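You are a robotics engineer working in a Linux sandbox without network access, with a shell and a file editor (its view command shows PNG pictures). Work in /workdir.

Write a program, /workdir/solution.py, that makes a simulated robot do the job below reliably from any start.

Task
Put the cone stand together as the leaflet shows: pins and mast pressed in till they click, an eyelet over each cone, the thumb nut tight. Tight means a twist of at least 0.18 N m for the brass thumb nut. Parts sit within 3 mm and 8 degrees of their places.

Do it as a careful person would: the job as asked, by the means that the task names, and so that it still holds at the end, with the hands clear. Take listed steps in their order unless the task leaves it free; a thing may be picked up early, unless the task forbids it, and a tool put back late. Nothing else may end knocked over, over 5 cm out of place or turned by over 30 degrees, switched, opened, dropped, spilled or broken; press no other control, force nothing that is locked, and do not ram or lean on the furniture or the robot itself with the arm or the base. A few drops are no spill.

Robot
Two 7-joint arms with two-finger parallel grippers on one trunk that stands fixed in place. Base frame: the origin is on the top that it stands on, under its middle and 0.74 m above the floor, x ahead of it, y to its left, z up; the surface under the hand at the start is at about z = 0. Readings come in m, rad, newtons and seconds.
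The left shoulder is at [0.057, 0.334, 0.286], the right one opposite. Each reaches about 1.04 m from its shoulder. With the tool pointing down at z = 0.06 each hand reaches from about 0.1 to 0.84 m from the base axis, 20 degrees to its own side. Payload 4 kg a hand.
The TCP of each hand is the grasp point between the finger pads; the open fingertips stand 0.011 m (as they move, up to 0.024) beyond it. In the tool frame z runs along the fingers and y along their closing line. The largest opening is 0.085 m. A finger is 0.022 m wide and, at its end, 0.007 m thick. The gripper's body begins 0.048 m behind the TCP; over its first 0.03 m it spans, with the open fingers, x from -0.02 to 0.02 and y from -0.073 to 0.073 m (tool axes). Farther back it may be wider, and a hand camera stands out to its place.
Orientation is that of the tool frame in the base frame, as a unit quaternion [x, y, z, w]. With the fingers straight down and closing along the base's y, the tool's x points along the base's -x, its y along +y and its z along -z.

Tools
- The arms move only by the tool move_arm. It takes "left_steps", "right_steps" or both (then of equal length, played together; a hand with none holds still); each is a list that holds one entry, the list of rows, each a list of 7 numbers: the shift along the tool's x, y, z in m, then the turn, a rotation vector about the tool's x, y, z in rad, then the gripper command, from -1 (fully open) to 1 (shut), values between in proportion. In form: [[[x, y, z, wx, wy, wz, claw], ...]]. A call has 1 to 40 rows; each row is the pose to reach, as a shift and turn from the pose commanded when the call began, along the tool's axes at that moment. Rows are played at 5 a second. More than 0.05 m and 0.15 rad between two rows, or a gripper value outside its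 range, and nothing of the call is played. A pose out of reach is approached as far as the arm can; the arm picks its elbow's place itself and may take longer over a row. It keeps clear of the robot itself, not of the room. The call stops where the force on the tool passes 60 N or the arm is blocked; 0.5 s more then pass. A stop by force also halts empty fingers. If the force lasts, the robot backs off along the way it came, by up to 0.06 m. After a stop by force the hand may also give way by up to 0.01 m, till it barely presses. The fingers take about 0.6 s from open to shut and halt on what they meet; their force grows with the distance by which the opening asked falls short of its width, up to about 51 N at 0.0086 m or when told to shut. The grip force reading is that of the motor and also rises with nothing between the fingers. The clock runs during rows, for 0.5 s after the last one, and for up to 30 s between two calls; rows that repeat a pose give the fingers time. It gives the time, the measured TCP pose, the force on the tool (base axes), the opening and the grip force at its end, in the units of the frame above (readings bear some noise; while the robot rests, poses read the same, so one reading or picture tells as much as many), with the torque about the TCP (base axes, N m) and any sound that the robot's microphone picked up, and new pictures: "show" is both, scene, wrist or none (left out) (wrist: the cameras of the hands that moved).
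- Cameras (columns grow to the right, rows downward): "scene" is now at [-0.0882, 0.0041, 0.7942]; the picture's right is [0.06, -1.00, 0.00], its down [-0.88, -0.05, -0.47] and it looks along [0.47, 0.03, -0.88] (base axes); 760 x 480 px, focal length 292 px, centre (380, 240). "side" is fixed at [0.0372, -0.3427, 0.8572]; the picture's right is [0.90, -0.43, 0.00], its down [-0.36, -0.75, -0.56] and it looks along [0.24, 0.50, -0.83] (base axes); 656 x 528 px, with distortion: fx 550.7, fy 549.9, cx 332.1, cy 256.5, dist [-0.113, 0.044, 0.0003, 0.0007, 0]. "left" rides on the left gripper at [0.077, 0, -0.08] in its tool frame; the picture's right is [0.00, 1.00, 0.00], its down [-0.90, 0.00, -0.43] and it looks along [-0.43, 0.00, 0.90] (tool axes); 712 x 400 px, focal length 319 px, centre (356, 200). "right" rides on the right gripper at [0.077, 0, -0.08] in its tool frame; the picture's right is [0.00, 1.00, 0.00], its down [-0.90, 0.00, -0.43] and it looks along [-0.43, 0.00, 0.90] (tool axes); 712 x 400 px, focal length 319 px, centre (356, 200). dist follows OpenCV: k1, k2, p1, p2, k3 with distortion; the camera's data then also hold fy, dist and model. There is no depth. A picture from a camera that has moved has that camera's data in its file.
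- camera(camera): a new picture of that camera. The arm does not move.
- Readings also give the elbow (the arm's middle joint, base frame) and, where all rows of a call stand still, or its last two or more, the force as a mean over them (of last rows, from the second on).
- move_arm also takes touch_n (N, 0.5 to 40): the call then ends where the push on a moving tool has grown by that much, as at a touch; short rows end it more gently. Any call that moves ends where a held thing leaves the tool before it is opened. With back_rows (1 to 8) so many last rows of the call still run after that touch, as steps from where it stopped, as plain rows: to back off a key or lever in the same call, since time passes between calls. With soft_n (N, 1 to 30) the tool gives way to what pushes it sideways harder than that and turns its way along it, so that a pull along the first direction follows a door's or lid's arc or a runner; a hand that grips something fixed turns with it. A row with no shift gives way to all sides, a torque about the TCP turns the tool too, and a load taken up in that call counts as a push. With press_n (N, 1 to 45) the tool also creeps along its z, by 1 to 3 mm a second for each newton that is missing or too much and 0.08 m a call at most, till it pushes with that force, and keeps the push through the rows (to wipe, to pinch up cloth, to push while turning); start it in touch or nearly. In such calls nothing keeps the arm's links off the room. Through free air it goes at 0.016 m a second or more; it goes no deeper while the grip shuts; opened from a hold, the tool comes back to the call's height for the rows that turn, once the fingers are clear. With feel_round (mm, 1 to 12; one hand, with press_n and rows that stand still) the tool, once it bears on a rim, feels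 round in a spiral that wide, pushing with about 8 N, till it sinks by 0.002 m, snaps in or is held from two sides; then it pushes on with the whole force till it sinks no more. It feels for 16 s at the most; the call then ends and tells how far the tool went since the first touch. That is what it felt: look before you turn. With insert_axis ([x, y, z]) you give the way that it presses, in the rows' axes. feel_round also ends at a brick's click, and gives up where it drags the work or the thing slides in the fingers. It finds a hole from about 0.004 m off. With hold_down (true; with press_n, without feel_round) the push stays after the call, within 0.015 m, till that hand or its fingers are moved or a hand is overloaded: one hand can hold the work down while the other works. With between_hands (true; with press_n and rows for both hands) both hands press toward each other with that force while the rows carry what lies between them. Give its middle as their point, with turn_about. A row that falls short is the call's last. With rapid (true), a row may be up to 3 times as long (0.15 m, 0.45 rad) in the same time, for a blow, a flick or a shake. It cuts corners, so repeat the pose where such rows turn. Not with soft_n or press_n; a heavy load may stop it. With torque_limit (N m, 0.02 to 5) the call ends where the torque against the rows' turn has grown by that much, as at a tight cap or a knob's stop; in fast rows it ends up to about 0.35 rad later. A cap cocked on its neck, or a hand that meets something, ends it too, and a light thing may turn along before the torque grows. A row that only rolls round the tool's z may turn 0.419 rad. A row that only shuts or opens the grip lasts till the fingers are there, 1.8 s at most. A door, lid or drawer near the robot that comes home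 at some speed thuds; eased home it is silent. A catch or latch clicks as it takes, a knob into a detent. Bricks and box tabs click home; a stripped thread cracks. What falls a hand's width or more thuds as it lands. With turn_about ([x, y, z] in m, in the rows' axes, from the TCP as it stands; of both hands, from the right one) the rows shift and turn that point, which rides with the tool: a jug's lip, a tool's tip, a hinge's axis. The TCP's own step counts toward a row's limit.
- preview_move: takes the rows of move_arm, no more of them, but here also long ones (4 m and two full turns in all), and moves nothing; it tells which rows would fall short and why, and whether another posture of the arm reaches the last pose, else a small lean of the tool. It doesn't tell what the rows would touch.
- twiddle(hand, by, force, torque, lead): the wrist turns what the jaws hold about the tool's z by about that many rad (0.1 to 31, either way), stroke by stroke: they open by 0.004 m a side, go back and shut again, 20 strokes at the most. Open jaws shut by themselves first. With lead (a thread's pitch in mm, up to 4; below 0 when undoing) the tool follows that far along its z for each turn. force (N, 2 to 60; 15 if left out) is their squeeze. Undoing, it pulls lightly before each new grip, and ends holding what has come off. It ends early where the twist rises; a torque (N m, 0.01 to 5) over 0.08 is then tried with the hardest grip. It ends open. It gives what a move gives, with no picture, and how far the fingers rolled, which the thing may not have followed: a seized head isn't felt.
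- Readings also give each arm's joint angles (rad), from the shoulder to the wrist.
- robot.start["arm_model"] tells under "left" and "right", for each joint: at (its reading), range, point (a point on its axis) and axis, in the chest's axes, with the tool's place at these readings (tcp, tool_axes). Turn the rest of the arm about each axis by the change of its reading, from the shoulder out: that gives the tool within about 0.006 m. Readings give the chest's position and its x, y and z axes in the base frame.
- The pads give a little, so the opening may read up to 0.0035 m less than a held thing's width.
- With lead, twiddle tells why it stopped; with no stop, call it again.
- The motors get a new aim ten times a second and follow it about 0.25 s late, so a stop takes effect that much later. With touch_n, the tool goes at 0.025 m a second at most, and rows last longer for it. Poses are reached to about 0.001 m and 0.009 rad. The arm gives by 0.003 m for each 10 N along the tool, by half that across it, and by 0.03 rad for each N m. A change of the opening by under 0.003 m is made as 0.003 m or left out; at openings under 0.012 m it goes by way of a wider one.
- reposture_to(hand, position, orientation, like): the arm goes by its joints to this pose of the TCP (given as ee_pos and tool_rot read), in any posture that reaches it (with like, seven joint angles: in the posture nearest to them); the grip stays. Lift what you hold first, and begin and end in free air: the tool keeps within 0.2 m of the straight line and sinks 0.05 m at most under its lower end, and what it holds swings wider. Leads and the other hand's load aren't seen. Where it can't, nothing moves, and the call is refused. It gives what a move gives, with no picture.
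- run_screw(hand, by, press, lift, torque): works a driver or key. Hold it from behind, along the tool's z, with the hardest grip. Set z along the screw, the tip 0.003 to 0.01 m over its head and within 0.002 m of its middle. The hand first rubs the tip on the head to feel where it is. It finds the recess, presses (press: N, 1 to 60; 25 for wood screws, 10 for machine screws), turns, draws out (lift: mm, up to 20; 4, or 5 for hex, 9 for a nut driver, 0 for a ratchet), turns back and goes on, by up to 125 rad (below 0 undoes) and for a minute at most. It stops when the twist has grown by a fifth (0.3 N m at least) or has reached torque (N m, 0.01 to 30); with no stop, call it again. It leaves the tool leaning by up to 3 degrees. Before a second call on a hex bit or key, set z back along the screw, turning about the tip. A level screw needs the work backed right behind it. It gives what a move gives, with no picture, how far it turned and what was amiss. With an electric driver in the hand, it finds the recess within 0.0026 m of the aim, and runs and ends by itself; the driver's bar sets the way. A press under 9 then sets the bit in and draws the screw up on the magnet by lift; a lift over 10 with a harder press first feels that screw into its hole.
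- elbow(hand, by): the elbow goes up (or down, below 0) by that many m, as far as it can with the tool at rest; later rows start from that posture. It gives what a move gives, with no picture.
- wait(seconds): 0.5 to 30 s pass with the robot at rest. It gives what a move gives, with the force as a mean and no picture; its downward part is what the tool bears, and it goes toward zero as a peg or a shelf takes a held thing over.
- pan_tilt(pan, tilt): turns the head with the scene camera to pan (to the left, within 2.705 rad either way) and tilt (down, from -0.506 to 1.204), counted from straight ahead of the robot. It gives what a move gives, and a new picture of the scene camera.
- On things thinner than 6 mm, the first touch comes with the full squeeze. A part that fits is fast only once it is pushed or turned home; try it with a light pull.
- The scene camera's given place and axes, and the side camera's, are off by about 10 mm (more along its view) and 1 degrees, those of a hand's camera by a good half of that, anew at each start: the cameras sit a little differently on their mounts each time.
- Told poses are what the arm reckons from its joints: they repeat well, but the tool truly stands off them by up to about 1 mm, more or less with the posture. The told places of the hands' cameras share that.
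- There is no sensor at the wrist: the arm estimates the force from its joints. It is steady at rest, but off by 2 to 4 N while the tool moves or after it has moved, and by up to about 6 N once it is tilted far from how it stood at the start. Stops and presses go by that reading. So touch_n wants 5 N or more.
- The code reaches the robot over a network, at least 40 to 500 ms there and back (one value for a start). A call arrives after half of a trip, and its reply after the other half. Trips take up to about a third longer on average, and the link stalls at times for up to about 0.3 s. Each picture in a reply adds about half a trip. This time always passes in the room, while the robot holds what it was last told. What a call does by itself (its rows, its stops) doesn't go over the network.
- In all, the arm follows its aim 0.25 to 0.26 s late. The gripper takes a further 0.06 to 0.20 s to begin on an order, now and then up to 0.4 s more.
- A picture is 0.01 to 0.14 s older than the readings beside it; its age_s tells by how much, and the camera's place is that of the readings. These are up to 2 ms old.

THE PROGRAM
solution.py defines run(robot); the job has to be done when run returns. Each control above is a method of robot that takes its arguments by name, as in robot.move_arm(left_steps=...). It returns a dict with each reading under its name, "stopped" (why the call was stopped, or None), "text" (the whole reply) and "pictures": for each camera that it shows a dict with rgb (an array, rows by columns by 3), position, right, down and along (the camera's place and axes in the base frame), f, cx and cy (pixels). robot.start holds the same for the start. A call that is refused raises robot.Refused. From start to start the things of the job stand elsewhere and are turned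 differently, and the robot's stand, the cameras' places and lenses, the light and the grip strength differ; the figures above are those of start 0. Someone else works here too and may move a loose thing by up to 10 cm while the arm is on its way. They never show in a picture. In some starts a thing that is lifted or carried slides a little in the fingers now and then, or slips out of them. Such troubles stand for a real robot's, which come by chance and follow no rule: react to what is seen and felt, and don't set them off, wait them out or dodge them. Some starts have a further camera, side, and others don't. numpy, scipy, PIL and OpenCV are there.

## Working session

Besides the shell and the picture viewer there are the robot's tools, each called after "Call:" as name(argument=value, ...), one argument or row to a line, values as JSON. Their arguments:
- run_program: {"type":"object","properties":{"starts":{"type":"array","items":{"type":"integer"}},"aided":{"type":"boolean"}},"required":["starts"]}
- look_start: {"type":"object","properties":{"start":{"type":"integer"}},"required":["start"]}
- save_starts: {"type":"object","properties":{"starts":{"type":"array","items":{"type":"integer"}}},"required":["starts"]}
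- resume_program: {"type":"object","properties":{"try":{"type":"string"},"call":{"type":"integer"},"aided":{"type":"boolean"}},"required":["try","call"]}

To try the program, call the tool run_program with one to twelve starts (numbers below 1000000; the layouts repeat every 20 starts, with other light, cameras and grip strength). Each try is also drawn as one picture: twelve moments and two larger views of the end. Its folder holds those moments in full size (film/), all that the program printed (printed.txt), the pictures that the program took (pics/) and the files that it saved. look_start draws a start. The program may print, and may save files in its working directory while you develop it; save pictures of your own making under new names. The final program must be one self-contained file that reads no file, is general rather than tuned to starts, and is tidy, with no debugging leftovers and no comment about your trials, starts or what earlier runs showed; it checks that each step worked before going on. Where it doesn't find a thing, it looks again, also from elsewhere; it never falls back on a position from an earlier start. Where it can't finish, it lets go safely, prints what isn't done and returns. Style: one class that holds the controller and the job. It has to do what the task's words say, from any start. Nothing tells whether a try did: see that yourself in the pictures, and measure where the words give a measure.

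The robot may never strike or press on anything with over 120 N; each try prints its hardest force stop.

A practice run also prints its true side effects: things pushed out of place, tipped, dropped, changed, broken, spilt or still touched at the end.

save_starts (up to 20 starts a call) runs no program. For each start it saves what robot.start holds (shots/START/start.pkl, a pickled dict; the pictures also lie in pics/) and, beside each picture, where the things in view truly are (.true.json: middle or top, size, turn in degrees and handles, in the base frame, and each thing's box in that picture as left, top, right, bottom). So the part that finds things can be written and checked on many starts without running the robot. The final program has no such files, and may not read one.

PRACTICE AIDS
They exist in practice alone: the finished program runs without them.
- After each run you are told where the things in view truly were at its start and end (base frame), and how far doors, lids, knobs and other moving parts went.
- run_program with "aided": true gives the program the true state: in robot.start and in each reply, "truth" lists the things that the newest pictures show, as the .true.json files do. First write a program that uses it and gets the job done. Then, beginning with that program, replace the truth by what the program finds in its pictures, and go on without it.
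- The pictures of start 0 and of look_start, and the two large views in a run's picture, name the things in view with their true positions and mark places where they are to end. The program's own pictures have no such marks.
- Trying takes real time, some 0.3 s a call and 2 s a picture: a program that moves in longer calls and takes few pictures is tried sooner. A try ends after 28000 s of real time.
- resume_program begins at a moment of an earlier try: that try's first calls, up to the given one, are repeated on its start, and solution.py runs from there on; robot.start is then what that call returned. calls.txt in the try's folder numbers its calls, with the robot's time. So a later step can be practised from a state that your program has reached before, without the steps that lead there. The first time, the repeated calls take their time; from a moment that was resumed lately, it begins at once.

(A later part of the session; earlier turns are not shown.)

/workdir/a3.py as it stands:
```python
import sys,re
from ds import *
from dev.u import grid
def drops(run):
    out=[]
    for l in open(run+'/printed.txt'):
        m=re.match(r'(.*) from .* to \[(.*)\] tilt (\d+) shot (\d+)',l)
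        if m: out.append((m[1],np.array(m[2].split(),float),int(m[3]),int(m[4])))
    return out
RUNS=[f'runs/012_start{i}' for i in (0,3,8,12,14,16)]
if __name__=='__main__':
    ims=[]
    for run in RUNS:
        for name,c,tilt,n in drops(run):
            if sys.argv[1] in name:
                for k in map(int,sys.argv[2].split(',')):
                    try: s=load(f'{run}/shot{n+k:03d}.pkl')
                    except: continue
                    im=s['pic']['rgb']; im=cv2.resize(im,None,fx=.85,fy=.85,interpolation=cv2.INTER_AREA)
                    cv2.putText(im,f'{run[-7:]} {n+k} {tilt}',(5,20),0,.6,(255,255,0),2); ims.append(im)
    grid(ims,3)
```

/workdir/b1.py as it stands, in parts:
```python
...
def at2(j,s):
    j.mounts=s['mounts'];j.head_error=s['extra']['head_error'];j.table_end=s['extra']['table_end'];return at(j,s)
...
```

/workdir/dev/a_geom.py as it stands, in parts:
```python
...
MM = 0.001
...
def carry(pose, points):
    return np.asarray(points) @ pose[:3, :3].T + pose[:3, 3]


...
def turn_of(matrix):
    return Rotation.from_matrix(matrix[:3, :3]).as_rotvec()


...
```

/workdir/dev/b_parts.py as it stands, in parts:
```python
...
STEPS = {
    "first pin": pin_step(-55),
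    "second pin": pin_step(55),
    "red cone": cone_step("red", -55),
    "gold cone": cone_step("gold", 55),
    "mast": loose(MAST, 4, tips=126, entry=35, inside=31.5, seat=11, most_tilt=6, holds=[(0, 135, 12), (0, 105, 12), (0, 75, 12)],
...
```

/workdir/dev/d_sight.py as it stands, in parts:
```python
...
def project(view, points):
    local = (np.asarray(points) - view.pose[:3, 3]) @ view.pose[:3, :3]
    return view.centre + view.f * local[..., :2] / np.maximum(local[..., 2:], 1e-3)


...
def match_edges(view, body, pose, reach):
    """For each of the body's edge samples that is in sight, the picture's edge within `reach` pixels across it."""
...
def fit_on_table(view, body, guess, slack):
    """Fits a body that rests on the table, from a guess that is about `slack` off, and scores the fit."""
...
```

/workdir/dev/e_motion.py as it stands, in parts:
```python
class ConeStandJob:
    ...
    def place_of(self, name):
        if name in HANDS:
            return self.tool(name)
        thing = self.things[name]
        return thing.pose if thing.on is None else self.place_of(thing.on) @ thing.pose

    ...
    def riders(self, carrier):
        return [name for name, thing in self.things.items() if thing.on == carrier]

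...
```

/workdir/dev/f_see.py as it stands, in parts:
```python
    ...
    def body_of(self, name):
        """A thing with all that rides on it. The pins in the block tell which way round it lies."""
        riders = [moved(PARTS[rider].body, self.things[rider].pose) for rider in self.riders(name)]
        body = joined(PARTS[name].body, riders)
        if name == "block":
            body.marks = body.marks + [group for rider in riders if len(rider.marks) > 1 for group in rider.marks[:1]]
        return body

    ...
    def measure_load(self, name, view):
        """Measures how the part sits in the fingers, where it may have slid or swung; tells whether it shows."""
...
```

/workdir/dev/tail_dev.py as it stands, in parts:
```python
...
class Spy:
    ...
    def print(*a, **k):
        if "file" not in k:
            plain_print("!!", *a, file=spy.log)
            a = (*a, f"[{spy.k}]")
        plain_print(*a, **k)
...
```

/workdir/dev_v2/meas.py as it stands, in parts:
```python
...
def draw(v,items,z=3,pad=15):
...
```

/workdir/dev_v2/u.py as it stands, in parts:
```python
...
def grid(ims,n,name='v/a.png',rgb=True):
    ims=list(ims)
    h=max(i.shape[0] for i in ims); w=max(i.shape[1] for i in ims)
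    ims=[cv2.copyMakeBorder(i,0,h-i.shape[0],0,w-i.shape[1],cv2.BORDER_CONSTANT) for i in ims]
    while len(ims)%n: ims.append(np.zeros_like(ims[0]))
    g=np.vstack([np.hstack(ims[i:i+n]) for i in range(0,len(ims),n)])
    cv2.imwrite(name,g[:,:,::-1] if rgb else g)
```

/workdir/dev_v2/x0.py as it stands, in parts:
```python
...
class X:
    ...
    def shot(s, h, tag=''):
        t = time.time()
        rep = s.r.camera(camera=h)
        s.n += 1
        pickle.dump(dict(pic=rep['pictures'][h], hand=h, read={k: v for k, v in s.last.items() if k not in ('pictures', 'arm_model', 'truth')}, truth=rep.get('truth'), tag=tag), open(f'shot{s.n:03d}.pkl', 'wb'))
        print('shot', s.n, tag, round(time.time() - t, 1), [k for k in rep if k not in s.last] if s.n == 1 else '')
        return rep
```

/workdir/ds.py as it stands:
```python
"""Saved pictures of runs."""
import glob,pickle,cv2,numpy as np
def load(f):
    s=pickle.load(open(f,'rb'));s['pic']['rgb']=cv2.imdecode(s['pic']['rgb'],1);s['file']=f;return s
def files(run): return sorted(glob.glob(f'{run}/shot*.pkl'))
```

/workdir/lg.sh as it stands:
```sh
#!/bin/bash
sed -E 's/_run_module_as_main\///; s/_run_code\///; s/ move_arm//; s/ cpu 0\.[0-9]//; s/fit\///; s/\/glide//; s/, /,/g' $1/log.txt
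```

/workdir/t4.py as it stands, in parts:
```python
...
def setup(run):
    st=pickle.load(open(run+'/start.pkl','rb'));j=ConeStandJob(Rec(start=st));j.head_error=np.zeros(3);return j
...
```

```bash
cd /workdir && ./lg.sh runs/013_start0 | awk '$1+0>=157 && $1+0<=222 || /^##|^!!/ && p {print; p=1} $1+0>222{p=0}' | cut -c1-210
```

```text
157 t 314 set_in/sink/press r {'press_n': 16} [0.2411,0.0169,0.1856] w 0.012 F [-2.0,-0.2,14.8]  
158 shot 35 right set_in/look
## measure_load mast True slant 0.9 at [240,17,128] lean 0/1 err [-2.2,1.2,0.4]
159 t 322 set_in/stir/press r {'press_n': 6} [0.2407,0.0169,0.1856] w 0.012 F [-0.3,-0.2,5.4]  
160 t 324 set_in/sink/press r {'press_n': 16} [0.2407,0.0171,0.1856] w 0.012 F [-1.4,-1.0,15.5]  
161 shot 36 right set_in/look
## measure_load mast True slant 0.9 at [239,17,128] lean 0/1 err [-1.5,1.3,0.4]
162 t 333 set_in/stir/press r {'press_n': 6} [0.2408,0.017,0.1856] w 0.012 F [0.5,1.9,6.5]  
163 t 335 set_in/sink/press r {'press_n': 16} [0.2408,0.0175,0.1855] w 0.012 F [-0.4,0.2,16.5]  
164 shot 37 right set_in/look
## measure_load mast True slant 0.8 at [240,18,128] lean 0/1 err [-2.4,0.8,0.3]
165 t 352 set_in/press r {'press_n': 10,'feel_round': 5} [0.2391,0.0228,0.1844] w 0.012 F [-3.4,-1.2,10.0]  the right tool went since the first touch: [-0.0018,0.0054,-0.0011]
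166 t 354 set_in/sink/press r {'press_n': 16} [0.2391,0.0234,0.1844] w 0.012 F [-4.0,-1.7,15.7]  
167 shot 38 right set_in/look
## measure_load mast True slant 1.6 at [239,22,127] lean 2/4 err [-1.1,0.7,-0.8]
!! Mast: the mast doesn't go in.
168 shot 39 right recover/look
## measure_load mast True slant 1.7 at [239,22,128] lean 3/4 err [-1.2,0.8,-0.4]
169 t 357 recover/lift_out/rise r  [0.2402,0.023,0.2346] w 0.012 F [0.4,-0.8,-0.2]  
170 t 359 line_up/travel/reach r  [0.2396,0.0236,0.2935] w 0.012 F [0.2,1.9,-0.6]  
171 t 360 line_up/travel/take_posture reposture_to r  [0.2411,0.016,0.2549] w 0.012 F [-0.6,1.4,0.2] dq 0.03 q [1.1,0.2,0.0,1.8,-0.0,1.1,1.4] 
172 t 361 line_up/travel/reach r  [0.2406,0.0157,0.2241] w 0.012 F [-0.6,1.7,-0.1]  
173 shot 40 right line_up/look
## measure_load mast True slant 1.6 at [239,17,168] lean 0/1 err [-1.7,0.5,0.9]
174 t 363 line_up/reach r  [0.2413,0.0154,0.1912] w 0.012 F [1.3,1.8,1.0]  
175 shot 41 right line_up/look
## measure_load mast True slant 0.8 at [239,17,135] lean 1/1 err [-3.2,1.0,0.9]
176 t 364 line_up/reach r  [0.2414,0.0156,0.1913] w 0.012 F [0.8,1.7,0.9]  
177 t 366 set_in/sink/press r {'press_n': 7} [0.2415,0.0157,0.1847] w 0.012 F [-1.3,1.8,6.4]  
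178 t 369 set_in/sink/press r {'press_n': 7} [0.2415,0.0157,0.1847] w 0.012 F [-1.3,1.7,6.2]  
179 t 371 set_in/sink/press r {'press_n': 16} [0.2419,0.0163,0.1848] w 0.012 F [-1.9,0.3,15.0]  
180 shot 42 right set_in/look
## measure_load mast True slant 0.8 at [240,17,129] lean 0/2 err [-3.3,1.3,0.6]
181 t 379 set_in/stir/press r {'press_n': 6} [0.2414,0.0159,0.1848] w 0.012 F [-0.1,1.3,5.1]  
182 t 381 set_in/sink/press r {'press_n': 16} [0.2417,0.0164,0.1848] w 0.012 F [-1.0,-0.5,15.5]  
183 shot 43 right set_in/look
## measure_load mast True slant 0.8 at [240,17,128] lean 0/2 err [-3.4,1.4,0.4]
184 t 390 set_in/stir/press r {'press_n': 6} [0.2411,0.0157,0.1847] w 0.012 F [-0.3,2.0,5.2]  
185 t 392 set_in/sink/press r {'press_n': 16} [0.2413,0.0163,0.1847] w 0.012 F [-0.9,0.5,15.8]  
186 shot 44 right set_in/look
## measure_load mast True slant 0.9 at [239,17,128] lean 0/2 err [-2.8,1.3,0.1]
187 t 409 set_in/press r {'press_n': 10,'feel_round': 5} [0.2487,0.0182,0.1841] w 0.012 F [-2.0,1.9,6.3]  the right tool went since the first touch: [0.0073,0.0018,-0.0006]
188 t 411 set_in/sink/press r {'press_n': 16} [0.2488,0.0184,0.1841] w 0.012 F [-1.6,1.5,14.8]  
189 shot 45 right set_in/look
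## measure_load mast True slant 1.1 at [247,19,129] lean 0/1 err [-2.0,1.0,0.8]
!! Mast: the mast doesn't go in.
190 shot 46 right recover/look
## measure_load mast True slant 2.1 at [248,18,128] lean 1/1 err [-0.7,0.1,0.5]
191 t 414 recover/lift_out/rise r  [0.2493,0.0175,0.233] w 0.012 F [0.4,0.1,-3.8]  
## choose_set_down ('right','mast') right cost 2.9 tool lean 2 cam 0.0 rest 0
192 t 416 recover/set_aside/travel/reach r  [0.2488,0.0178,0.2934] w 0.012 F [0.0,1.5,-2.5]  
193 t 418 recover/set_aside/travel/take_posture reposture_to r  [0.1207,0.125,0.2182] w 0.012 F [0.7,1.4,0.8] dq 0.04 q [1.4,0.4,-0.0,1.6,-0.0,1.1,1.2] 
194 t 419 recover/set_aside/travel/reach r  [0.1208,0.1253,0.1886] w 0.012 F [0.0,0.8,0.2]  
195 shot 47 right recover/set_aside/look
## measure_load mast True slant 2.2 at [120,125,134] lean 0/0 err [-0.4,-0.9,1.8]
196 t 421 recover/set_aside/reach r  [0.1209,0.125,0.168] w 0.012 F [-0.7,0.4,1.0]  
197 t 423 recover/set_aside/lower r {'touch_n': 10} [0.1208,0.1249,0.1492] w 0.012 F [1.1,-0.2,4.0]  
198 t 424 recover/set_aside/let_go/set_fingers r  [0.1206,0.1249,0.1481] w 0.026 F [0.7,0.6,2.1]  
199 t 427 recover/set_aside/let_go/rise r  [0.1206,0.1246,0.237] w 0.0256 F [0.5,1.4,-0.4]  
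200 t 429 recover/set_aside wait r  [0.1206,0.1246,0.2368] w 0.0256 F [0.5,1.3,-0.4]  
201 t 432 inspect/views_round/make_room/travel/take_posture reposture_to l  [0.3603,0.5799,0.3398] w 0.0852 F [-2.4,1.2,-2.6] dq 0.01 q [-0.7,0.2,-0.0,1.5,-0.0,1.4,1.7] 
202 t 434 set_aside/inspect/views_round/travel/reach r  [0.1206,0.1247,0.267] w 0.026 F [-0.6,1.5,-0.5]  
203 t 435 set_aside/inspect/views_round/travel/take_posture reposture_to r  [0.076,0.1505,0.3001] w 0.0256 F [2.2,0.4,-0.4] dq 0.02 q [1.5,0.4,-0.0,1.3,0.0,1.4,1.1] 
204 t 437 set_aside/inspect/views_round/travel/set_fingers r  [0.0766,0.1504,0.2999] w 0.0852 F [1.2,0.8,-0.7]  
205 shot 48 right recover/set_aside/inspect/views_round/look
206 t 438 set_aside/inspect/views_round/travel/reach r  [0.0765,0.15,0.3297] w 0.0852 F [-0.1,0.5,-0.7]  
207 t 445 set_aside/inspect/views_round/travel/take_posture reposture_to r  [0.1627,0.1502,0.3396] w 0.0852 F [-1.4,2.8,0.4] dq 0.01 q [1.4,0.4,-0.0,1.2,-0.0,1.5,-0.8] 
208 t 446 set_aside/inspect/views_round/travel/reach r  [0.1628,0.1499,0.2795] w 0.0852 F [1.0,0.7,2.5]  
209 shot 49 right recover/set_aside/inspect/views_round/look
210 t 454 set_aside/inspect/views_round/travel/take_posture reposture_to r  [0.12,0.0749,0.2803] w 0.0852 F [0.4,1.1,0.1] dq 0.01 q [1.7,0.3,0.4,1.6,-0.1,1.2,-2.9] 
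211 shot 50 right recover/set_aside/inspect/views_round/look
## locate_fallen mast views 3 score 0.74 at [120,126,94] lean 0/0 err [-0.1,-1.0,1.4]
## fitting_grasp ('mast',) right cost 0.2 tool lean 0 cam -0.0 slant 0 tcp [0.0,0.0,151.0]
212 t 458 cpu 2.6 take/pick/close_in/travel/set_fingers r  [0.12,0.0751,0.28] w 0.0336 F [0.4,0.9,-0.4]  
213 t 462 take/pick/close_in/travel/take_posture reposture_to r  [0.1204,0.126,0.2724] w 0.0336 F [1.0,0.6,0.7] dq 0.01 q [1.4,0.4,0.0,1.5,0.0,1.3,-2.0] 
214 shot 51 right take/pick/close_in/look
215 t 463 take/pick/close_in/reach r  [0.1203,0.1258,0.224] w 0.0336 F [0.9,1.0,0.8]  
216 shot 52 right take/pick/close_in/look
217 t 464 take/pick/close_in/reach r  [0.1214,0.126,0.2245] w 0.0336 F [0.1,0.8,0.3]  
218 t 469 take/pick/lower r {'touch_n': 10} [0.1215,0.1261,0.1522] w 0.0336 F [-0.9,1.0,2.6]  
219 t 470 take/pick/set_fingers r  [0.1215,0.126,0.1524] w 0.012 F [-1.0,0.6,2.8]  
220 t 472 take/lift_out/rise r  [0.1216,0.1256,0.2078] w 0.012 F [0.1,1.1,-2.0]  
221 t 474 line_up/travel/take_posture reposture_to r  [0.24,0.0158,0.2861] w 0.012 F [0.2,3.2,0.8] dq 0.01 q [1.1,0.2,-0.0,1.7,0.0,1.2,-1.8] 
222 t 476 line_up/travel/reach r  [0.2396,0.016,0.2252] w 0.012 F [-0.2,1.3,2.2]  
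```

```bash
cd /workdir && ./lg.sh runs/013_start3 | awk '$1+0>=138 && $1+0<=186 || /^##|^!!/ && p {print; p=1} $1+0>186{p=0}' | cut -c1-190
```

```text
138 t 311 take/pick/lower r {'touch_n': 10} [0.2154,-0.1454,0.0435] w 0.0619 F [0.8,0.3,0.8]  
139 t 313 take/pick/set_fingers r  [0.2155,-0.1453,0.0437] w 0.0348 F [0.9,0.4,1.0]  
140 t 315 take/lift_out/rise r  [0.2157,-0.1454,0.0991] w 0.0348 F [0.5,0.3,-2.8]  
141 t 319 line_up/travel/take_posture reposture_to r  [0.3468,0.0382,0.1963] w 0.0348 F [1.1,-0.1,-1.2] dq 0.04 q [0.9,0.5,0.0,1.6,-0.0,1.1,1.9] 
142 t 321 line_up/travel/reach r  [0.3468,0.038,0.1667] w 0.0348 F [1.1,1.0,0.4]  
143 shot 35 right line_up/look
## measure_load gold cone True slant 0.4 at [347,38,156] lean 0/0 err [-0.4,0.0,0.0]
144 t 323 line_up/reach r  [0.3471,0.038,0.1334] w 0.0348 F [0.9,1.7,-0.6]  
145 shot 36 right line_up/look
## measure_load gold cone True slant 0.5 at [347,38,123] lean 0/0 err [-0.0,0.1,-0.1]
146 t 325 line_up/reach r  [0.3469,0.0371,0.1337] w 0.0348 F [0.9,1.7,-1.1]  
147 t 329 set_in/lower r {'touch_n': 10} [0.3473,0.0369,0.0711] w 0.0348 F [1.0,0.2,0.8]  
148 t 331 set_in/sink/press r {'press_n': 7} [0.3475,0.0372,0.0696] w 0.0348 F [-0.1,-0.9,5.4]  
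149 t 333 set_in/sink/press r {'press_n': 7} [0.3476,0.0372,0.0696] w 0.0348 F [0.0,-0.9,5.3]  
150 t 336 let_go/set_fingers r  [0.3476,0.0372,0.0695] w 0.0619 F [0.8,0.1,1.3]  
151 t 338 let_go/rise r  [0.347,0.0371,0.1336] w 0.0619 F [1.2,-0.2,-1.5]  
152 shot 37 right seen_in_place/look
## measure_seated gold cone sup 0.84 dz 0.3 at [347,37,59] lean 0/0 err [0.3,0.1,0.3]
## fitting_grasp ('mast',) left cost 2.7 tool lean 0 cam 0.0 slant 0 tcp [0.0,0.0,151.0]
153 t 340 take/pick/make_room/travel/reach r  [0.3469,0.0372,0.1636] w 0.0619 F [1.7,0.7,-1.3]  
154 t 343 take/pick/make_room/travel/take_posture reposture_to r  [0.3595,-0.2905,0.4204] w 0.0619 F [2.1,1.6,-0.6] dq 0.09 q [0.2,-0.0,0.1,1.5,0.0,1.6,2.0] 
155 t 349 take/pick/calibrate/travel/take_posture reposture_to l  [0.2956,0.057,0.2499] w 0.0851 F [-0.7,2.0,-0.5] dq 0.02 q [0.8,0.2,-0.0,1.8,0.0,1.1,-2.3] 
156 shot 38 left take/pick/calibrate/look
157 t 355 cpu 1.0 take/pick/calibrate/travel/take_posture reposture_to l  [0.2912,0.0246,0.1304] w 0.0851 F [-1.2,1.3,0.8] dq 0.01 q [0.9,0.4,-0.0,2.0,0.0,0.7,-0.9] 
158 shot 39 left take/pick/calibrate/look
159 t 360 cpu 1.0 lookouts/views_round/make_room/travel/take_posture reposture_to l  [0.3604,0.35,0.3402] w 0.0851 F [-1.1,0.2,-0.5] dq 0.09 q [0.0,-0.0,0.1,1.8,0.0,1.4,-1.0] 
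160 t 363 find/lookouts/views_round/travel/take_posture reposture_to r  [0.2412,0.0557,0.2796] w 0.0619 F [1.7,-0.9,-0.3] dq 0.01 q [1.1,0.3,0.0,1.6,0.0,1.3,2.0] 
161 t 365 find/lookouts/views_round/travel/set_fingers r  [0.2414,0.0555,0.2798] w 0.0851 F [1.8,-0.7,-0.3]  
162 shot 40 right calibrate/find/lookouts/views_round/look
163 t 369 pick/calibrate/make_room/travel/take_posture reposture_to r  [0.36,-0.2903,0.4201] w 0.0851 F [1.8,1.5,-0.8] dq 0.16 q [0.3,-0.0,0.2,1.5,0.0,1.6,2.0] 
164 t 374 take/pick/calibrate/travel/take_posture reposture_to l  [0.295,0.0574,0.2493] w 0.0851 F [-0.8,1.2,0.3] dq 0.04 q [0.8,0.2,-0.0,1.8,0.0,1.1,-2.3] 
165 shot 41 left take/pick/calibrate/look
166 t 380 take/pick/calibrate/travel/take_posture reposture_to l  [0.2916,0.0252,0.13] w 0.0851 F [-1.1,2.2,-0.8] dq 0.02 q [0.9,0.4,-0.0,2.0,0.0,0.7,-0.9] 
167 shot 42 left take/pick/calibrate/look
168 t 385 cpu 1.0 lookouts/views_round/make_room/travel/take_posture reposture_to l  [0.3602,0.3503,0.3701] w 0.0851 F [-1.9,-0.3,0.6] dq 0.14 q [0.1,-0.0,0.1,1.7,0.0,1.5,-1.0] 
169 t 386 lookouts/views_round/make_room/travel/reach l  [0.3601,0.3501,0.3398] w 0.0851 F [0.6,0.3,0.4]  
170 t 389 find/lookouts/views_round/travel/take_posture reposture_to r  [0.2408,0.0552,0.2794] w 0.0851 F [1.4,0.1,-0.1] dq 0.00 q [1.1,0.3,0.0,1.6,0.0,1.3,2.0] 
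171 shot 43 right calibrate/find/lookouts/views_round/look
172 t 394 pick/calibrate/make_room/travel/take_posture reposture_to r  [0.36,-0.2904,0.4203] w 0.0851 F [2.0,0.9,-1.8] dq 0.26 q [0.4,-0.0,0.2,1.5,0.0,1.6,2.0] 
173 t 399 take/pick/calibrate/travel/take_posture reposture_to l  [0.2953,0.0575,0.2493] w 0.0851 F [-1.0,0.1,0.6] dq 0.02 q [0.8,0.2,-0.0,1.8,0.0,1.1,-2.3] 
174 shot 44 left take/pick/calibrate/look
175 t 405 take/pick/calibrate/travel/take_posture reposture_to l  [0.2912,0.0246,0.1294] w 0.0851 F [-1.8,0.7,0.3] dq 0.02 q [0.9,0.4,-0.0,2.0,0.0,0.8,-0.9] 
176 shot 45 left take/pick/calibrate/look
177 t 410 cpu 1.0 lookouts/views_round/make_room/travel/take_posture reposture_to l  [0.3596,0.3507,0.37] w 0.0851 F [-1.5,0.1,-0.9] dq 0.15 q [0.1,-0.0,0.1,1.7,0.0,1.5,-1.0] 
178 t 411 lookouts/views_round/make_room/travel/reach l  [0.3598,0.3502,0.3398] w 0.0851 F [-1.0,0.7,0.4]  
179 t 414 find/lookouts/views_round/travel/take_posture reposture_to r  [0.241,0.0553,0.2802] w 0.0851 F [1.1,0.0,0.5] dq 0.01 q [1.1,0.3,-0.0,1.6,0.0,1.3,2.0] 
180 shot 46 right calibrate/find/lookouts/views_round/look
181 t 419 pick/calibrate/make_room/travel/take_posture reposture_to r  [0.36,-0.2903,0.4205] w 0.0851 F [1.9,0.9,-0.5] dq 0.21 q [0.3,-0.0,0.2,1.5,0.0,1.6,2.0] 
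182 t 424 take/pick/calibrate/travel/take_posture reposture_to l  [0.2953,0.0571,0.2497] w 0.0851 F [-2.6,1.5,0.3] dq 0.03 q [0.8,0.2,-0.0,1.8,0.0,1.1,-2.3] 
183 shot 47 left take/pick/calibrate/look
184 t 430 take/pick/calibrate/travel/take_posture reposture_to l  [0.2915,0.025,0.13] w 0.0851 F [-3.0,0.6,0.0] dq 0.01 q [0.9,0.4,-0.0,2.0,0.0,0.7,-0.9] 
185 shot 48 left take/pick/calibrate/look
!! Mast: the left hand gets no good views of the base.
186 t 435 recover/rise l  [0.2916,0.025,0.2806] w 0.0851 F [-1.6,0.4,-0.8]  
```

```bash
cd /workdir && ./lg.sh runs/013_start0 | awk '$1+0>=140 && $1+0<=157 || /^##|^!!/ && p {print; p=1} $1+0>157{p=0}' | cut -c1-210; grep -h "measure_load mast" runs/013_*/log.txt | cut -c22- | awk '{print}' | head -0; for r in runs/013_*; do echo $r; grep -h "measure_load mast" $r/log.txt | cut -c22- | head -3; done; grep -n "def measure_load" -A14 dev_v2/f_see.py; python3 a1.py runs/013_start0 32 33 34 38; cat a1.py
```

```text
140 t 288 take/pick/close_in/travel/reach r  [0.4347,0.1062,0.2788] w 0.0332 F [0.2,0.6,1.9]  
141 shot 31 right take/pick/close_in/look
142 t 289 take/pick/close_in/reach r  [0.4335,0.105,0.2307] w 0.0332 F [-0.7,1.3,2.3]  
143 shot 32 right take/pick/close_in/look
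144 t 291 take/pick/close_in/reach r  [0.4334,0.105,0.231] w 0.0332 F [-0.8,1.5,1.9]  
145 t 295 take/pick/lower r {'touch_n': 10} [0.434,0.105,0.1589] w 0.0332 F [-0.5,0.9,1.1]  
146 t 297 take/pick/set_fingers r  [0.434,0.1051,0.1589] w 0.012 F [-0.3,1.1,0.8]  
147 t 299 take/lift_out/rise r  [0.4338,0.1051,0.2138] w 0.012 F [-0.1,1.6,-1.0]  
148 t 300 line_up/travel/reach r  [0.4339,0.1051,0.2433] w 0.012 F [-0.7,1.2,-0.5]  
149 t 302 line_up/travel/take_posture reposture_to r  [0.2397,0.0165,0.2859] w 0.012 F [1.7,3.2,-0.7] dq 0.05 q [1.0,0.2,-0.1,1.7,0.0,1.2,1.3] 
150 t 304 line_up/travel/reach r  [0.2403,0.0165,0.2259] w 0.012 F [-0.2,2.0,-0.1]  
151 shot 33 right line_up/look
## measure_load mast True slant 0.2 at [240,17,168] lean 0/0 err [-0.5,-0.3,0.2]
152 t 306 line_up/reach r  [0.2397,0.0167,0.193] w 0.012 F [-0.5,2.2,-0.4]  
153 shot 34 right line_up/look
## measure_load mast True slant 0.6 at [238,17,136] lean 1/0 err [-1.7,0.4,1.0]
154 t 307 line_up/reach r  [0.2407,0.0165,0.1918] w 0.012 F [-0.7,2.2,-0.6]  
155 t 310 set_in/sink/press r {'press_n': 7} [0.2408,0.0166,0.1856] w 0.012 F [-0.8,0.4,6.5]  
156 t 312 set_in/sink/press r {'press_n': 7} [0.2408,0.0167,0.1856] w 0.012 F [-1.0,0.4,6.7]  
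157 t 314 set_in/sink/press r {'press_n': 16} [0.2411,0.0169,0.1856] w 0.012 F [-2.0,-0.2,14.8]  
runs/013_start0
True slant 0.2 at [240, 17, 168] lean 0/0 err [-0.5, -0.3, 0.2]
True slant 0.6 at [238, 17, 136] lean 1/0 err [-1.7, 0.4, 1.0]
True slant 0.9 at [240, 17, 128] lean 0/1 err [-2.2, 1.2, 0.4]
runs/013_start11
True slant 0.0 at [290, 116, 168] lean 0/0 err [-0.8, 1.5, 0.2]
True slant 0.0 at [291, 118, 135] lean 0/0 err [-0.9, 1.1, 0.2]
runs/013_start13
True slant 0.1 at [387, 40, 167] lean 0/0 err [-0.2, 0.5, -0.2]
True slant 0.7 at [386, 41, 136] lean 1/0 err [-1.1, 0.5, 0.6]
runs/013_start17
True slant 0.2 at [272, 34, 169] lean 0/0 err [0.3, 0.0, 1.1]
True slant 0.2 at [272, 34, 135] lean 0/0 err [-0.0, -0.1, 1.0]
runs/013_start19
True slant 0.7 at [232, 53, 168] lean 1/0 err [-1.3, 0.9, -0.0]
True slant 0.3 at [232, 51, 138] lean 0/1 err [-0.2, 0.4, 2.6]
True slant 0.3 at [232, 52, 135] lean 0/0 err [-0.0, 1.0, 2.8]
runs/013_start3
runs/013_start5
True slant 0.3 at [312, -355, 168] lean 0/0 err [-1.3, 1.0, -0.3]
True slant 0.9 at [312, -354, 135] lean 1/0 err [-1.2, 1.8, 1.2]
True slant 1.5 at [313, -355, 128] lean 0/1 err [-1.2, 3.0, 0.4]
runs/013_start7
True slant 0.0 at [287, 73, 168] lean 0/0 err [-0.3, -0.6, 0.5]
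True slant 0.0 at [287, 72, 135] lean 0/0 err [-0.3, -0.9, 0.6]
137:    def measure_load(self, name, view):
138-        """Measures how the part sits in the fingers, where it may have slid or turned."""
139-        thing = self.things[name]
140-        tool = self.tool(thing.on)
141-        view, body, fits = changed(view, pose=inverse(tool) @ view.pose), moved(PARTS[name].body, thing.pose), []
142-        for shift, turn, merit in ((0.4 * MM, 0.005, 0.05), (3 * MM, 0.05, 0.0)):
143-            for slide in np.arange(-4, 29, 4) * MM:
144-                fit = fit_edges([view], body, frame(-slide * tool[2, :3]), [shift, 0.3 * MM, 2 * MM, 0.004, turn, 0.004],
145-                                view.doubt, [9, 7, 5, 3, 2, 1.5, 1.5])
146-                fits.append(changed(fit, score=fit.support + merit - 3 * norm(fit.pose[:3, 3])))
147-        best = max(fits, key=lambda fit: fit.score)
148-        if best.support > 0.5:
149-            thing.pose = best.pose @ thing.pose
150-        return best
151-
32 right take/pick/close_in/look 143
    {'name': 'cone stand base', 'centre': [0.24, 0.018, 0.018], 'size': [0.17, 0.11, 0.035], 'yaw': -131.0, 'tilt': 0, 'foot_top_z': [0.0, 0.035]}
    {'name': 'red thread cone', 'centre': [0.204, -0.024, 0.059], 'size': [0.042, 0.041, 0.066], 'yaw': 37.0, 'tilt': 0, 'foot_top_z': [0.026, 0.092]}
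    {'name': 'gold thread cone', 'centre': [0.276, 0.059, 0.059], 'size': [0.042, 0.041, 0.066], 'yaw': 120.0, 'tilt': 0, 'foot_top_z': [0.026, 0.092]}
    {'name': 'thread guide bar', 'centre': [0.203, -0.183, 0.005], 'size': [0.126, 0.02, 0.009], 'yaw': -88.0, 'tilt': 0, 'foot_top_z': [0.0, 0.009]}
    {'name': 'spool pin', 'centre': [0.204, -0.023, 0.048], 'size': [0.038, 0.038, 0.071], 'yaw': 34.0, 'tilt': 0, 'foot_top_z': [0.012, 0.083]}
    {'name': 'spool pin', 'centre': [0.276, 0.059, 0.048], 'size': [0.038, 0.038, 0.071], 'yaw': 41.0, 'tilt': 0, 'foot_top_z': [0.012, 0.083]}
    {'name': 'square mast', 'centre': [0.434, 0.105, 0.101], 'size': [0.012, 0.012, 0.186], 'yaw': -114.0, 'tilt': 0, 'foot_top_z': [0.008, 0.194]}
    {'name': 'brass thumb nut', 'centre': [0.317, -0.04, 0.009], 'size': [0.025, 0.025, 0.017], 'yaw': -104.0, 'tilt': 0, 'foot_top_z': [0.0, 0.017]}
    {'name': 'parts block', 'centre': [0.384, 0.128, 0.016], 'size': [0.16, 0.06, 0.032], 'yaw': -24.0, 'tilt': 0, 'foot_top_z': [0.0, 0.032]}
    {'name': 'cone stand leaflet', 'centre': [0.467, -0.156, 0.133], 'size': [0.42, 0.193, 0.265], 'yaw': -135.0, 'tilt': 0, 'foot_top_z': [0.0, 0.265]}
    {'name': 'blue large triangle patch', 'centre': [0.704, 0.314, 0.01], 'size': [0.092, 0.048, 0.019], 'yaw': -133.0, 'tilt': 0, 'foot_top_z': [0.0, 0.019]}
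    {'name': 'red small triangle patch', 'centre': [0.571, 0.414, 0.01], 'size': [0.046, 0.046, 0.019], 'yaw': -135.0, 'tilt': 0, 'foot_top_z': [0.0, 0.019]}
    {'name': 'yellow large triangle patch', 'centre': [0.665, 0.395, 0.01], 'size': [0.092, 0.048, 0.019], 'yaw': -138.0, 'tilt': 0, 'foot_top_z': [0.0, 0.019]}
    {'name': 'blue large triangle patch', 'centre': [0.775, 0.272, 0.01], 'size': [0.092, 0.048, 0.019], 'yaw': -133.0, 'tilt': 0, 'foot_top_z': [0.0, 0.019]}
33 right line_up/look 151
    {'name': 'cone stand base', 'centre': [0.24, 0.018, 0.018], 'size': [0.17, 0.11, 0.035], 'yaw': -131.0, 'tilt': 0, 'foot_top_z': [0.0, 0.035]}
    {'name': 'red thread cone', 'centre': [0.204, -0.024, 0.059], 'size': [0.042, 0.041, 0.066], 'yaw': 37.0, 'tilt': 0, 'foot_top_z': [0.026, 0.092]}
    {'name': 'gold thread cone', 'centre': [0.276, 0.059, 0.059], 'size': [0.042, 0.041, 0.066], 'yaw': 120.0, 'tilt': 0, 'foot_top_z': [0.026, 0.092]}
    {'name': 'thread guide bar', 'centre': [0.203, -0.183, 0.005], 'size': [0.126, 0.02, 0.009], 'yaw': -88.0, 'tilt': 0, 'foot_top_z': [0.0, 0.009]}
    {'name': 'spool pin', 'centre': [0.204, -0.023, 0.048], 'size': [0.038, 0.038, 0.071], 'yaw': 34.0, 'tilt': 0, 'foot_top_z': [0.012, 0.083]}
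    {'name': 'spool pin', 'centre': [0.276, 0.059, 0.048], 'size': [0.038, 0.038, 0.071], 'yaw': 41.0, 'tilt': 0, 'foot_top_z': [0.012, 0.083]}
    {'name': 'square mast', 'centre': [0.24, 0.017, 0.168], 'size': [0.012, 0.012, 0.186], 'yaw': -131.0, 'tilt': 0, 'foot_top_z': [0.075, 0.261]}
    {'name': 'brass thumb nut', 'centre': [0.317, -0.04, 0.009], 'size': [0.025, 0.025, 0.017], 'yaw': -104.0, 'tilt': 0, 'foot_top_z': [0.0, 0.017]}
    {'name': 'parts block', 'centre': [0.384, 0.127, 0.016], 'size': [0.16, 0.06, 0.032], 'yaw': -24.0, 'tilt': 0, 'foot_top_z': [0.0, 0.032]}
    {'name': 'cone stand leaflet', 'centre': [0.467, -0.156, 0.133], 'size': [0.42, 0.193, 0.265], 'yaw': -135.0, 'tilt': 0, 'foot_top_z': [0.0, 0.265]}
34 right line_up/look 153
    {'name': 'cone stand base', 'centre': [0.24, 0.018, 0.018], 'size': [0.17, 0.11, 0.035], 'yaw': -131.0, 'tilt': 0, 'foot_top_z': [0.0, 0.035]}
    {'name': 'red thread cone', 'centre': [0.204, -0.024, 0.059], 'size': [0.042, 0.041, 0.066], 'yaw': 37.0, 'tilt': 0, 'foot_top_z': [0.026, 0.092]}
    {'name': 'gold thread cone', 'centre': [0.276, 0.059, 0.059], 'size': [0.042, 0.041, 0.066], 'yaw': 120.0, 'tilt': 0, 'foot_top_z': [0.026, 0.092]}
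    {'name': 'thread guide bar', 'centre': [0.203, -0.183, 0.005], 'size': [0.126, 0.02, 0.009], 'yaw': -88.0, 'tilt': 0, 'foot_top_z': [0.0, 0.009]}
    {'name': 'spool pin', 'centre': [0.204, -0.023, 0.048], 'size': [0.038, 0.038, 0.071], 'yaw': 34.0, 'tilt': 0, 'foot_top_z': [0.012, 0.083]}
    {'name': 'spool pin', 'centre': [0.276, 0.059, 0.048], 'size': [0.038, 0.038, 0.071], 'yaw': 41.0, 'tilt': 0, 'foot_top_z': [0.012, 0.083]}
    {'name': 'square mast', 'centre': [0.24, 0.017, 0.135], 'size': [0.012, 0.012, 0.186], 'yaw': -131.0, 'tilt': 0, 'foot_top_z': [0.042, 0.228]}
    {'name': 'brass thumb nut', 'centre': [0.317, -0.04, 0.009], 'size': [0.025, 0.025, 0.017], 'yaw': -104.0, 'tilt': 0, 'foot_top_z': [0.0, 0.017]}
    {'name': 'parts block', 'centre': [0.384, 0.127, 0.016], 'size': [0.16, 0.06, 0.032], 'yaw': -24.0, 'tilt': 0, 'foot_top_z': [0.0, 0.032]}
    {'name': 'cone stand leaflet', 'centre': [0.467, -0.156, 0.133], 'size': [0.42, 0.193, 0.265], 'yaw': -135.0, 'tilt': 0, 'foot_top_z': [0.0, 0.265]}
38 right set_in/look 167
    {'name': 'cone stand base', 'centre': [0.24, 0.018, 0.018], 'size': [0.17, 0.11, 0.035], 'yaw': -131.0, 'tilt': 0, 'foot_top_z': [0.0, 0.035]}
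    {'name': 'red thread cone', 'centre': [0.204, -0.024, 0.059], 'size': [0.042, 0.041, 0.066], 'yaw': 37.0, 'tilt': 0, 'foot_top_z': [0.026, 0.092]}
    {'name': 'gold thread cone', 'centre': [0.276, 0.059, 0.059], 'size': [0.042, 0.041, 0.066], 'yaw': 120.0, 'tilt': 0, 'foot_top_z': [0.026, 0.092]}
    {'name': 'thread guide bar', 'centre': [0.203, -0.183, 0.005], 'size': [0.126, 0.02, 0.009], 'yaw': -88.0, 'tilt': 0, 'foot_top_z': [0.0, 0.009]}
    {'name': 'spool pin', 'centre': [0.204, -0.023, 0.048], 'size': [0.038, 0.038, 0.071], 'yaw': 34.0, 'tilt': 0, 'foot_top_z': [0.012, 0.083]}
    {'name': 'spool pin', 'centre': [0.276, 0.059, 0.048], 'size': [0.038, 0.038, 0.071], 'yaw': 41.0, 'tilt': 0, 'foot_top_z': [0.012, 0.083]}
    {'name': 'square mast', 'centre': [0.24, 0.021, 0.128], 'size': [0.012, 0.012, 0.186], 'yaw': -131.0, 'tilt': 4, 'foot_top_z': [0.034, 0.221]}
    {'name': 'brass thumb nut', 'centre': [0.317, -0.04, 0.009], 'size': [0.025, 0.025, 0.017], 'yaw': -104.0, 'tilt': 0, 'foot_top_z': [0.0, 0.017]}
    {'name': 'parts block', 'centre': [0.384, 0.127, 0.016], 'size': [0.16, 0.06, 0.032], 'yaw': -24.0, 'tilt': 0, 'foot_top_z': [0.0, 0.032]}
    {'name': 'cone stand leaflet', 'centre': [0.467, -0.156, 0.133], 'size': [0.42, 0.193, 0.265], 'yaw': -135.0, 'tilt': 0, 'foot_top_z': [0.0, 0.265]}
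import sys
from ds import *
from dev.u import grid
run=sys.argv[1]; ns=[int(a) for a in sys.argv[2:]]
ims=[]
for n in ns:
    s=load(f'{run}/shot{n:03d}.pkl'); ims.append(s['pic']['rgb'])
    print(n,s['camera'],s['tag'],s['call'])
    for t in s['truth'] or []:
        if 'puzzle' not in t['name']: print('   ',{k:v for k,v in t.items() if k not in('box',)})
grid(ims,2)
```

```bash
cd /workdir && sed -i "/for t in s\['truth'\]/,+1d" a1.py && cat > c2.py <<'E'
# overlay of the held part as measured: run shot...
exec(open('b1.py').read().split("if __name__")[0])
ims=[]
for a in sys.argv[1:]:
    run,ns=a.split(':');run='runs/'+run;j=setup(run)
    for n in ns.split(','):
        s=load(f'{run}/shot{int(n):03d}.pkl');v=at2(j,s);name=j.riders(s['camera'])[0]
        j.measure_load(name,v)
        p=project(v,j.place_of(name)[:3,3]).astype(int)
        for items in ([],[(STEPS[name].body,j.place_of(name))]):
            z=5;im=cv2.resize((255*(s['pic']['rgb']/255.)**.7).astype(np.uint8),None,fx=z,fy=z,interpolation=cv2.INTER_CUBIC)
            for body,pose in items:
                m=match_edges(v,body,pose,1.5)
                for q,o,st in zip((project(v,carry(pose,m.points))+.5)*z-.5,m.offset,m.strength): cv2.circle(im,(int(q[0]*16),int(q[1]*16)),24,(0,255,255) if abs(o)<.7 and st>.3 else (255,0,255),-1,cv2.LINE_AA,4)
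            ims.append(im[max(p[1]-35,0)*z:(p[1]+75)*z,(p[0]-40)*z:(p[0]+40)*z])
grid(ims,4)
E
python3 c2.py 013_start0:33,34 013_start5:33,34 2>&1 | tail -3; grep -n "line_up/look" runs/013_start5/log.txt | sed -n 9,12p
```

```text
    s=load(f'{run}/shot{int(n):03d}.pkl');v=at2(j,s);name=j.riders(s['camera'])[0]
                                                          ~~~~~~~~~~~~~~~~~~~~~^^^
IndexError: list index out of range
176:153 cpu 0.0 shot 39 right line_up/look
179:155 cpu 0.0 shot 40 right line_up/look
206:175 cpu 0.0 shot 46 right line_up/look
209:177 cpu 0.0 shot 47 right line_up/look
```

```bash
cd /workdir && python3 c2.py 013_start0:33,34 013_start5:39,40 2>&1 | tail -3; cat dev/u.py
```

```text
import cv2,numpy as np,glob,pickle,os
def shots(run):
    return [pickle.load(open(f,'rb')) for f in sorted(glob.glob(f'{run}/shot*.pkl'))]
def crop(im,u,v,r,z):
    im=cv2.copyMakeBorder(im,r,r,r,r,cv2.BORDER_CONSTANT)
    return cv2.resize(im[v:v+2*r,u:u+2*r],None,fx=z,fy=z,interpolation=cv2.INTER_CUBIC)
def grid(ims,n,name='v/a.png',rgb=True):
    ims=list(ims)
    h=max(i.shape[0] for i in ims); w=max(i.shape[1] for i in ims)
    ims=[cv2.copyMakeBorder(i,0,h-i.shape[0],0,w-i.shape[1],cv2.BORDER_CONSTANT) for i in ims]
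    while len(ims)%n: ims.append(np.zeros_like(ims[0]))
    g=np.vstack([np.hstack(ims[i:i+n]) for i in range(0,len(ims),n)])
    cv2.imwrite(name,g[:,:,::-1] if rgb else g)
```

View /workdir/v/a.png

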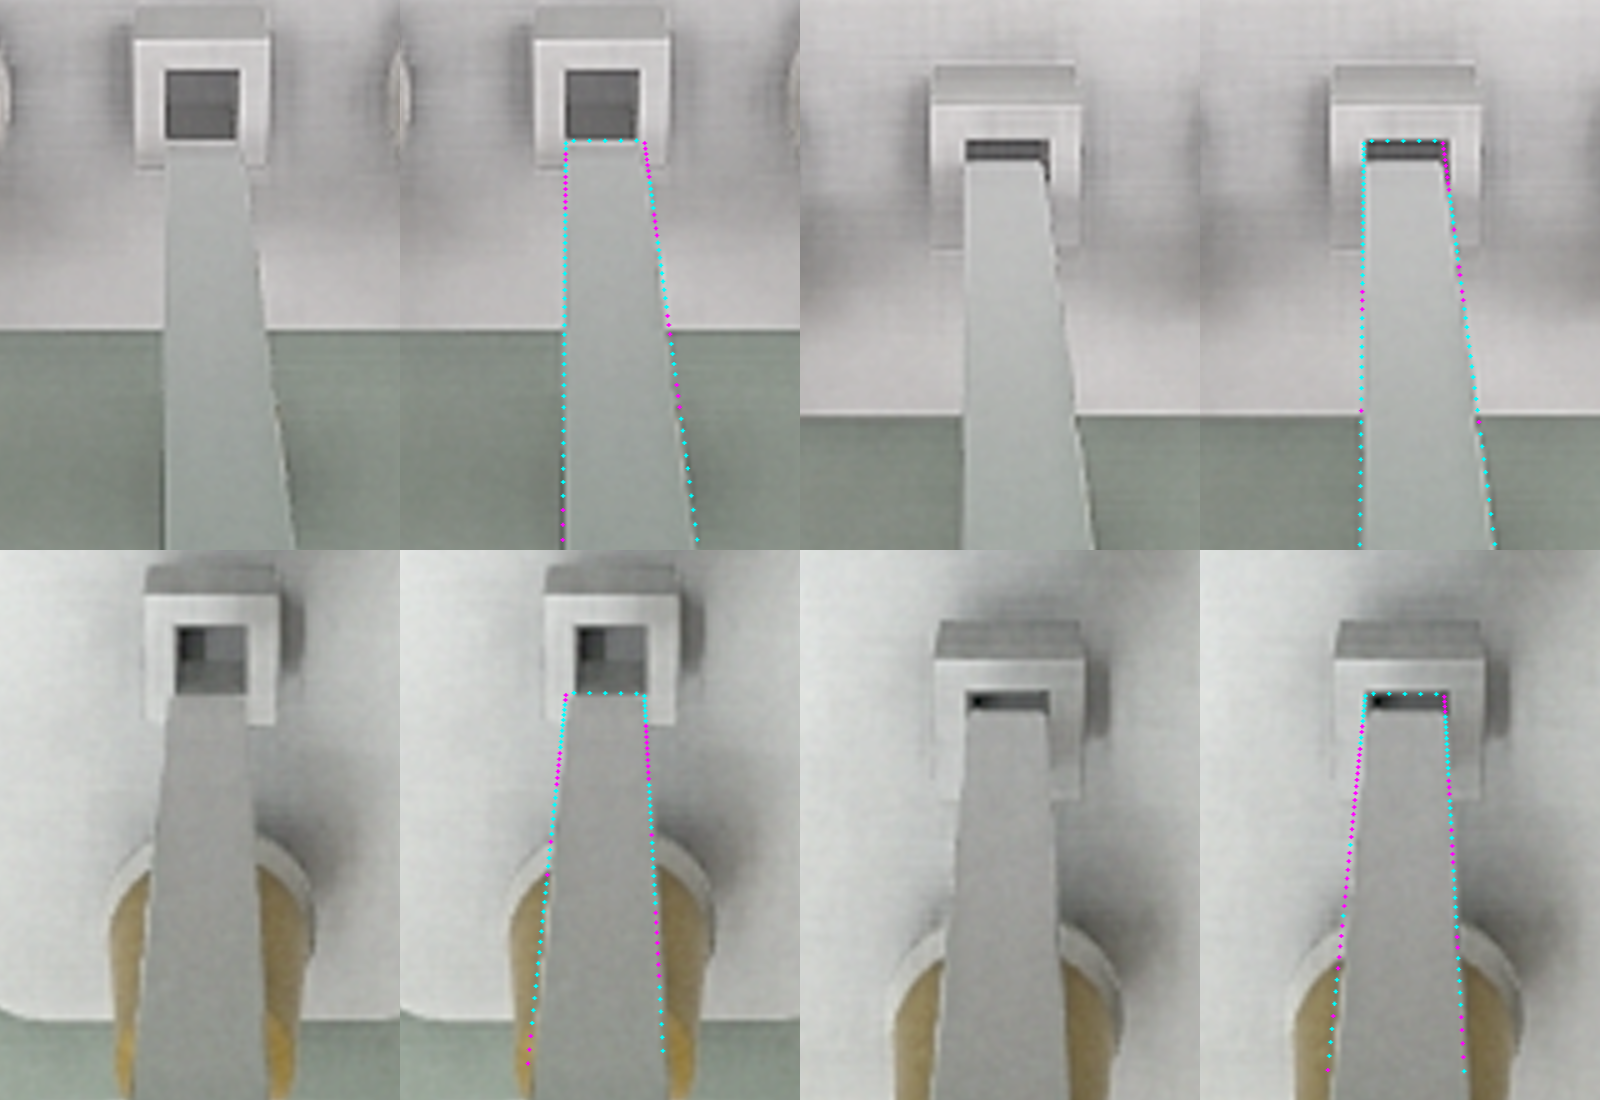

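```bash
cd /workdir && cat > c3.py <<'E'
exec(open('b1.py').read().split("if __name__")[0])
run='runs/013_start3';j=setup(run);ims=[]
for n in (38,39):
    s=load(f'{run}/shot{n:03d}.pkl');v=at2(j,s);body=j.body_of('base')
    f=fit_on_table(v,body,j.things['base'].pose,5*MM);print(n,f.support,f.colour,f.share,f.mount[:3,3]*1e3,np.degrees(turn_of(f.mount)))
    f=fit_on_table(v,body,j.things['base'].pose,10*MM);print(n,f.support,f.colour,f.share,f.mount[:3,3]*1e3,np.degrees(turn_of(f.mount)))
    ims.append(draw(f.view,s['pic']['rgb'],[(body,f.pose)],z=2,pad=40))
grid(ims,2)
E
python3 c3.py
```

```text
38 0.35262280656459194 0.7883786492416505 1.0 [-2.48 -1.85  5.8 ] [0.66 1.19 0.6 ]
38 0.7822162140396135 0.8130862881840599 1.0 [ 2.28 -3.89  8.18] [ 0.05 -0.07 -0.08]
39 0.14016657923284787 0.7218924290531845 0.8885448916408669 [-0.06 -0.29  2.82] [0.08 0.9  0.41]
39 0.7884975784299098 0.6574285985150397 0.8356589147286821 [ 3.1  -2.19  9.01] [ 0.27 -0.11 -0.12]
```

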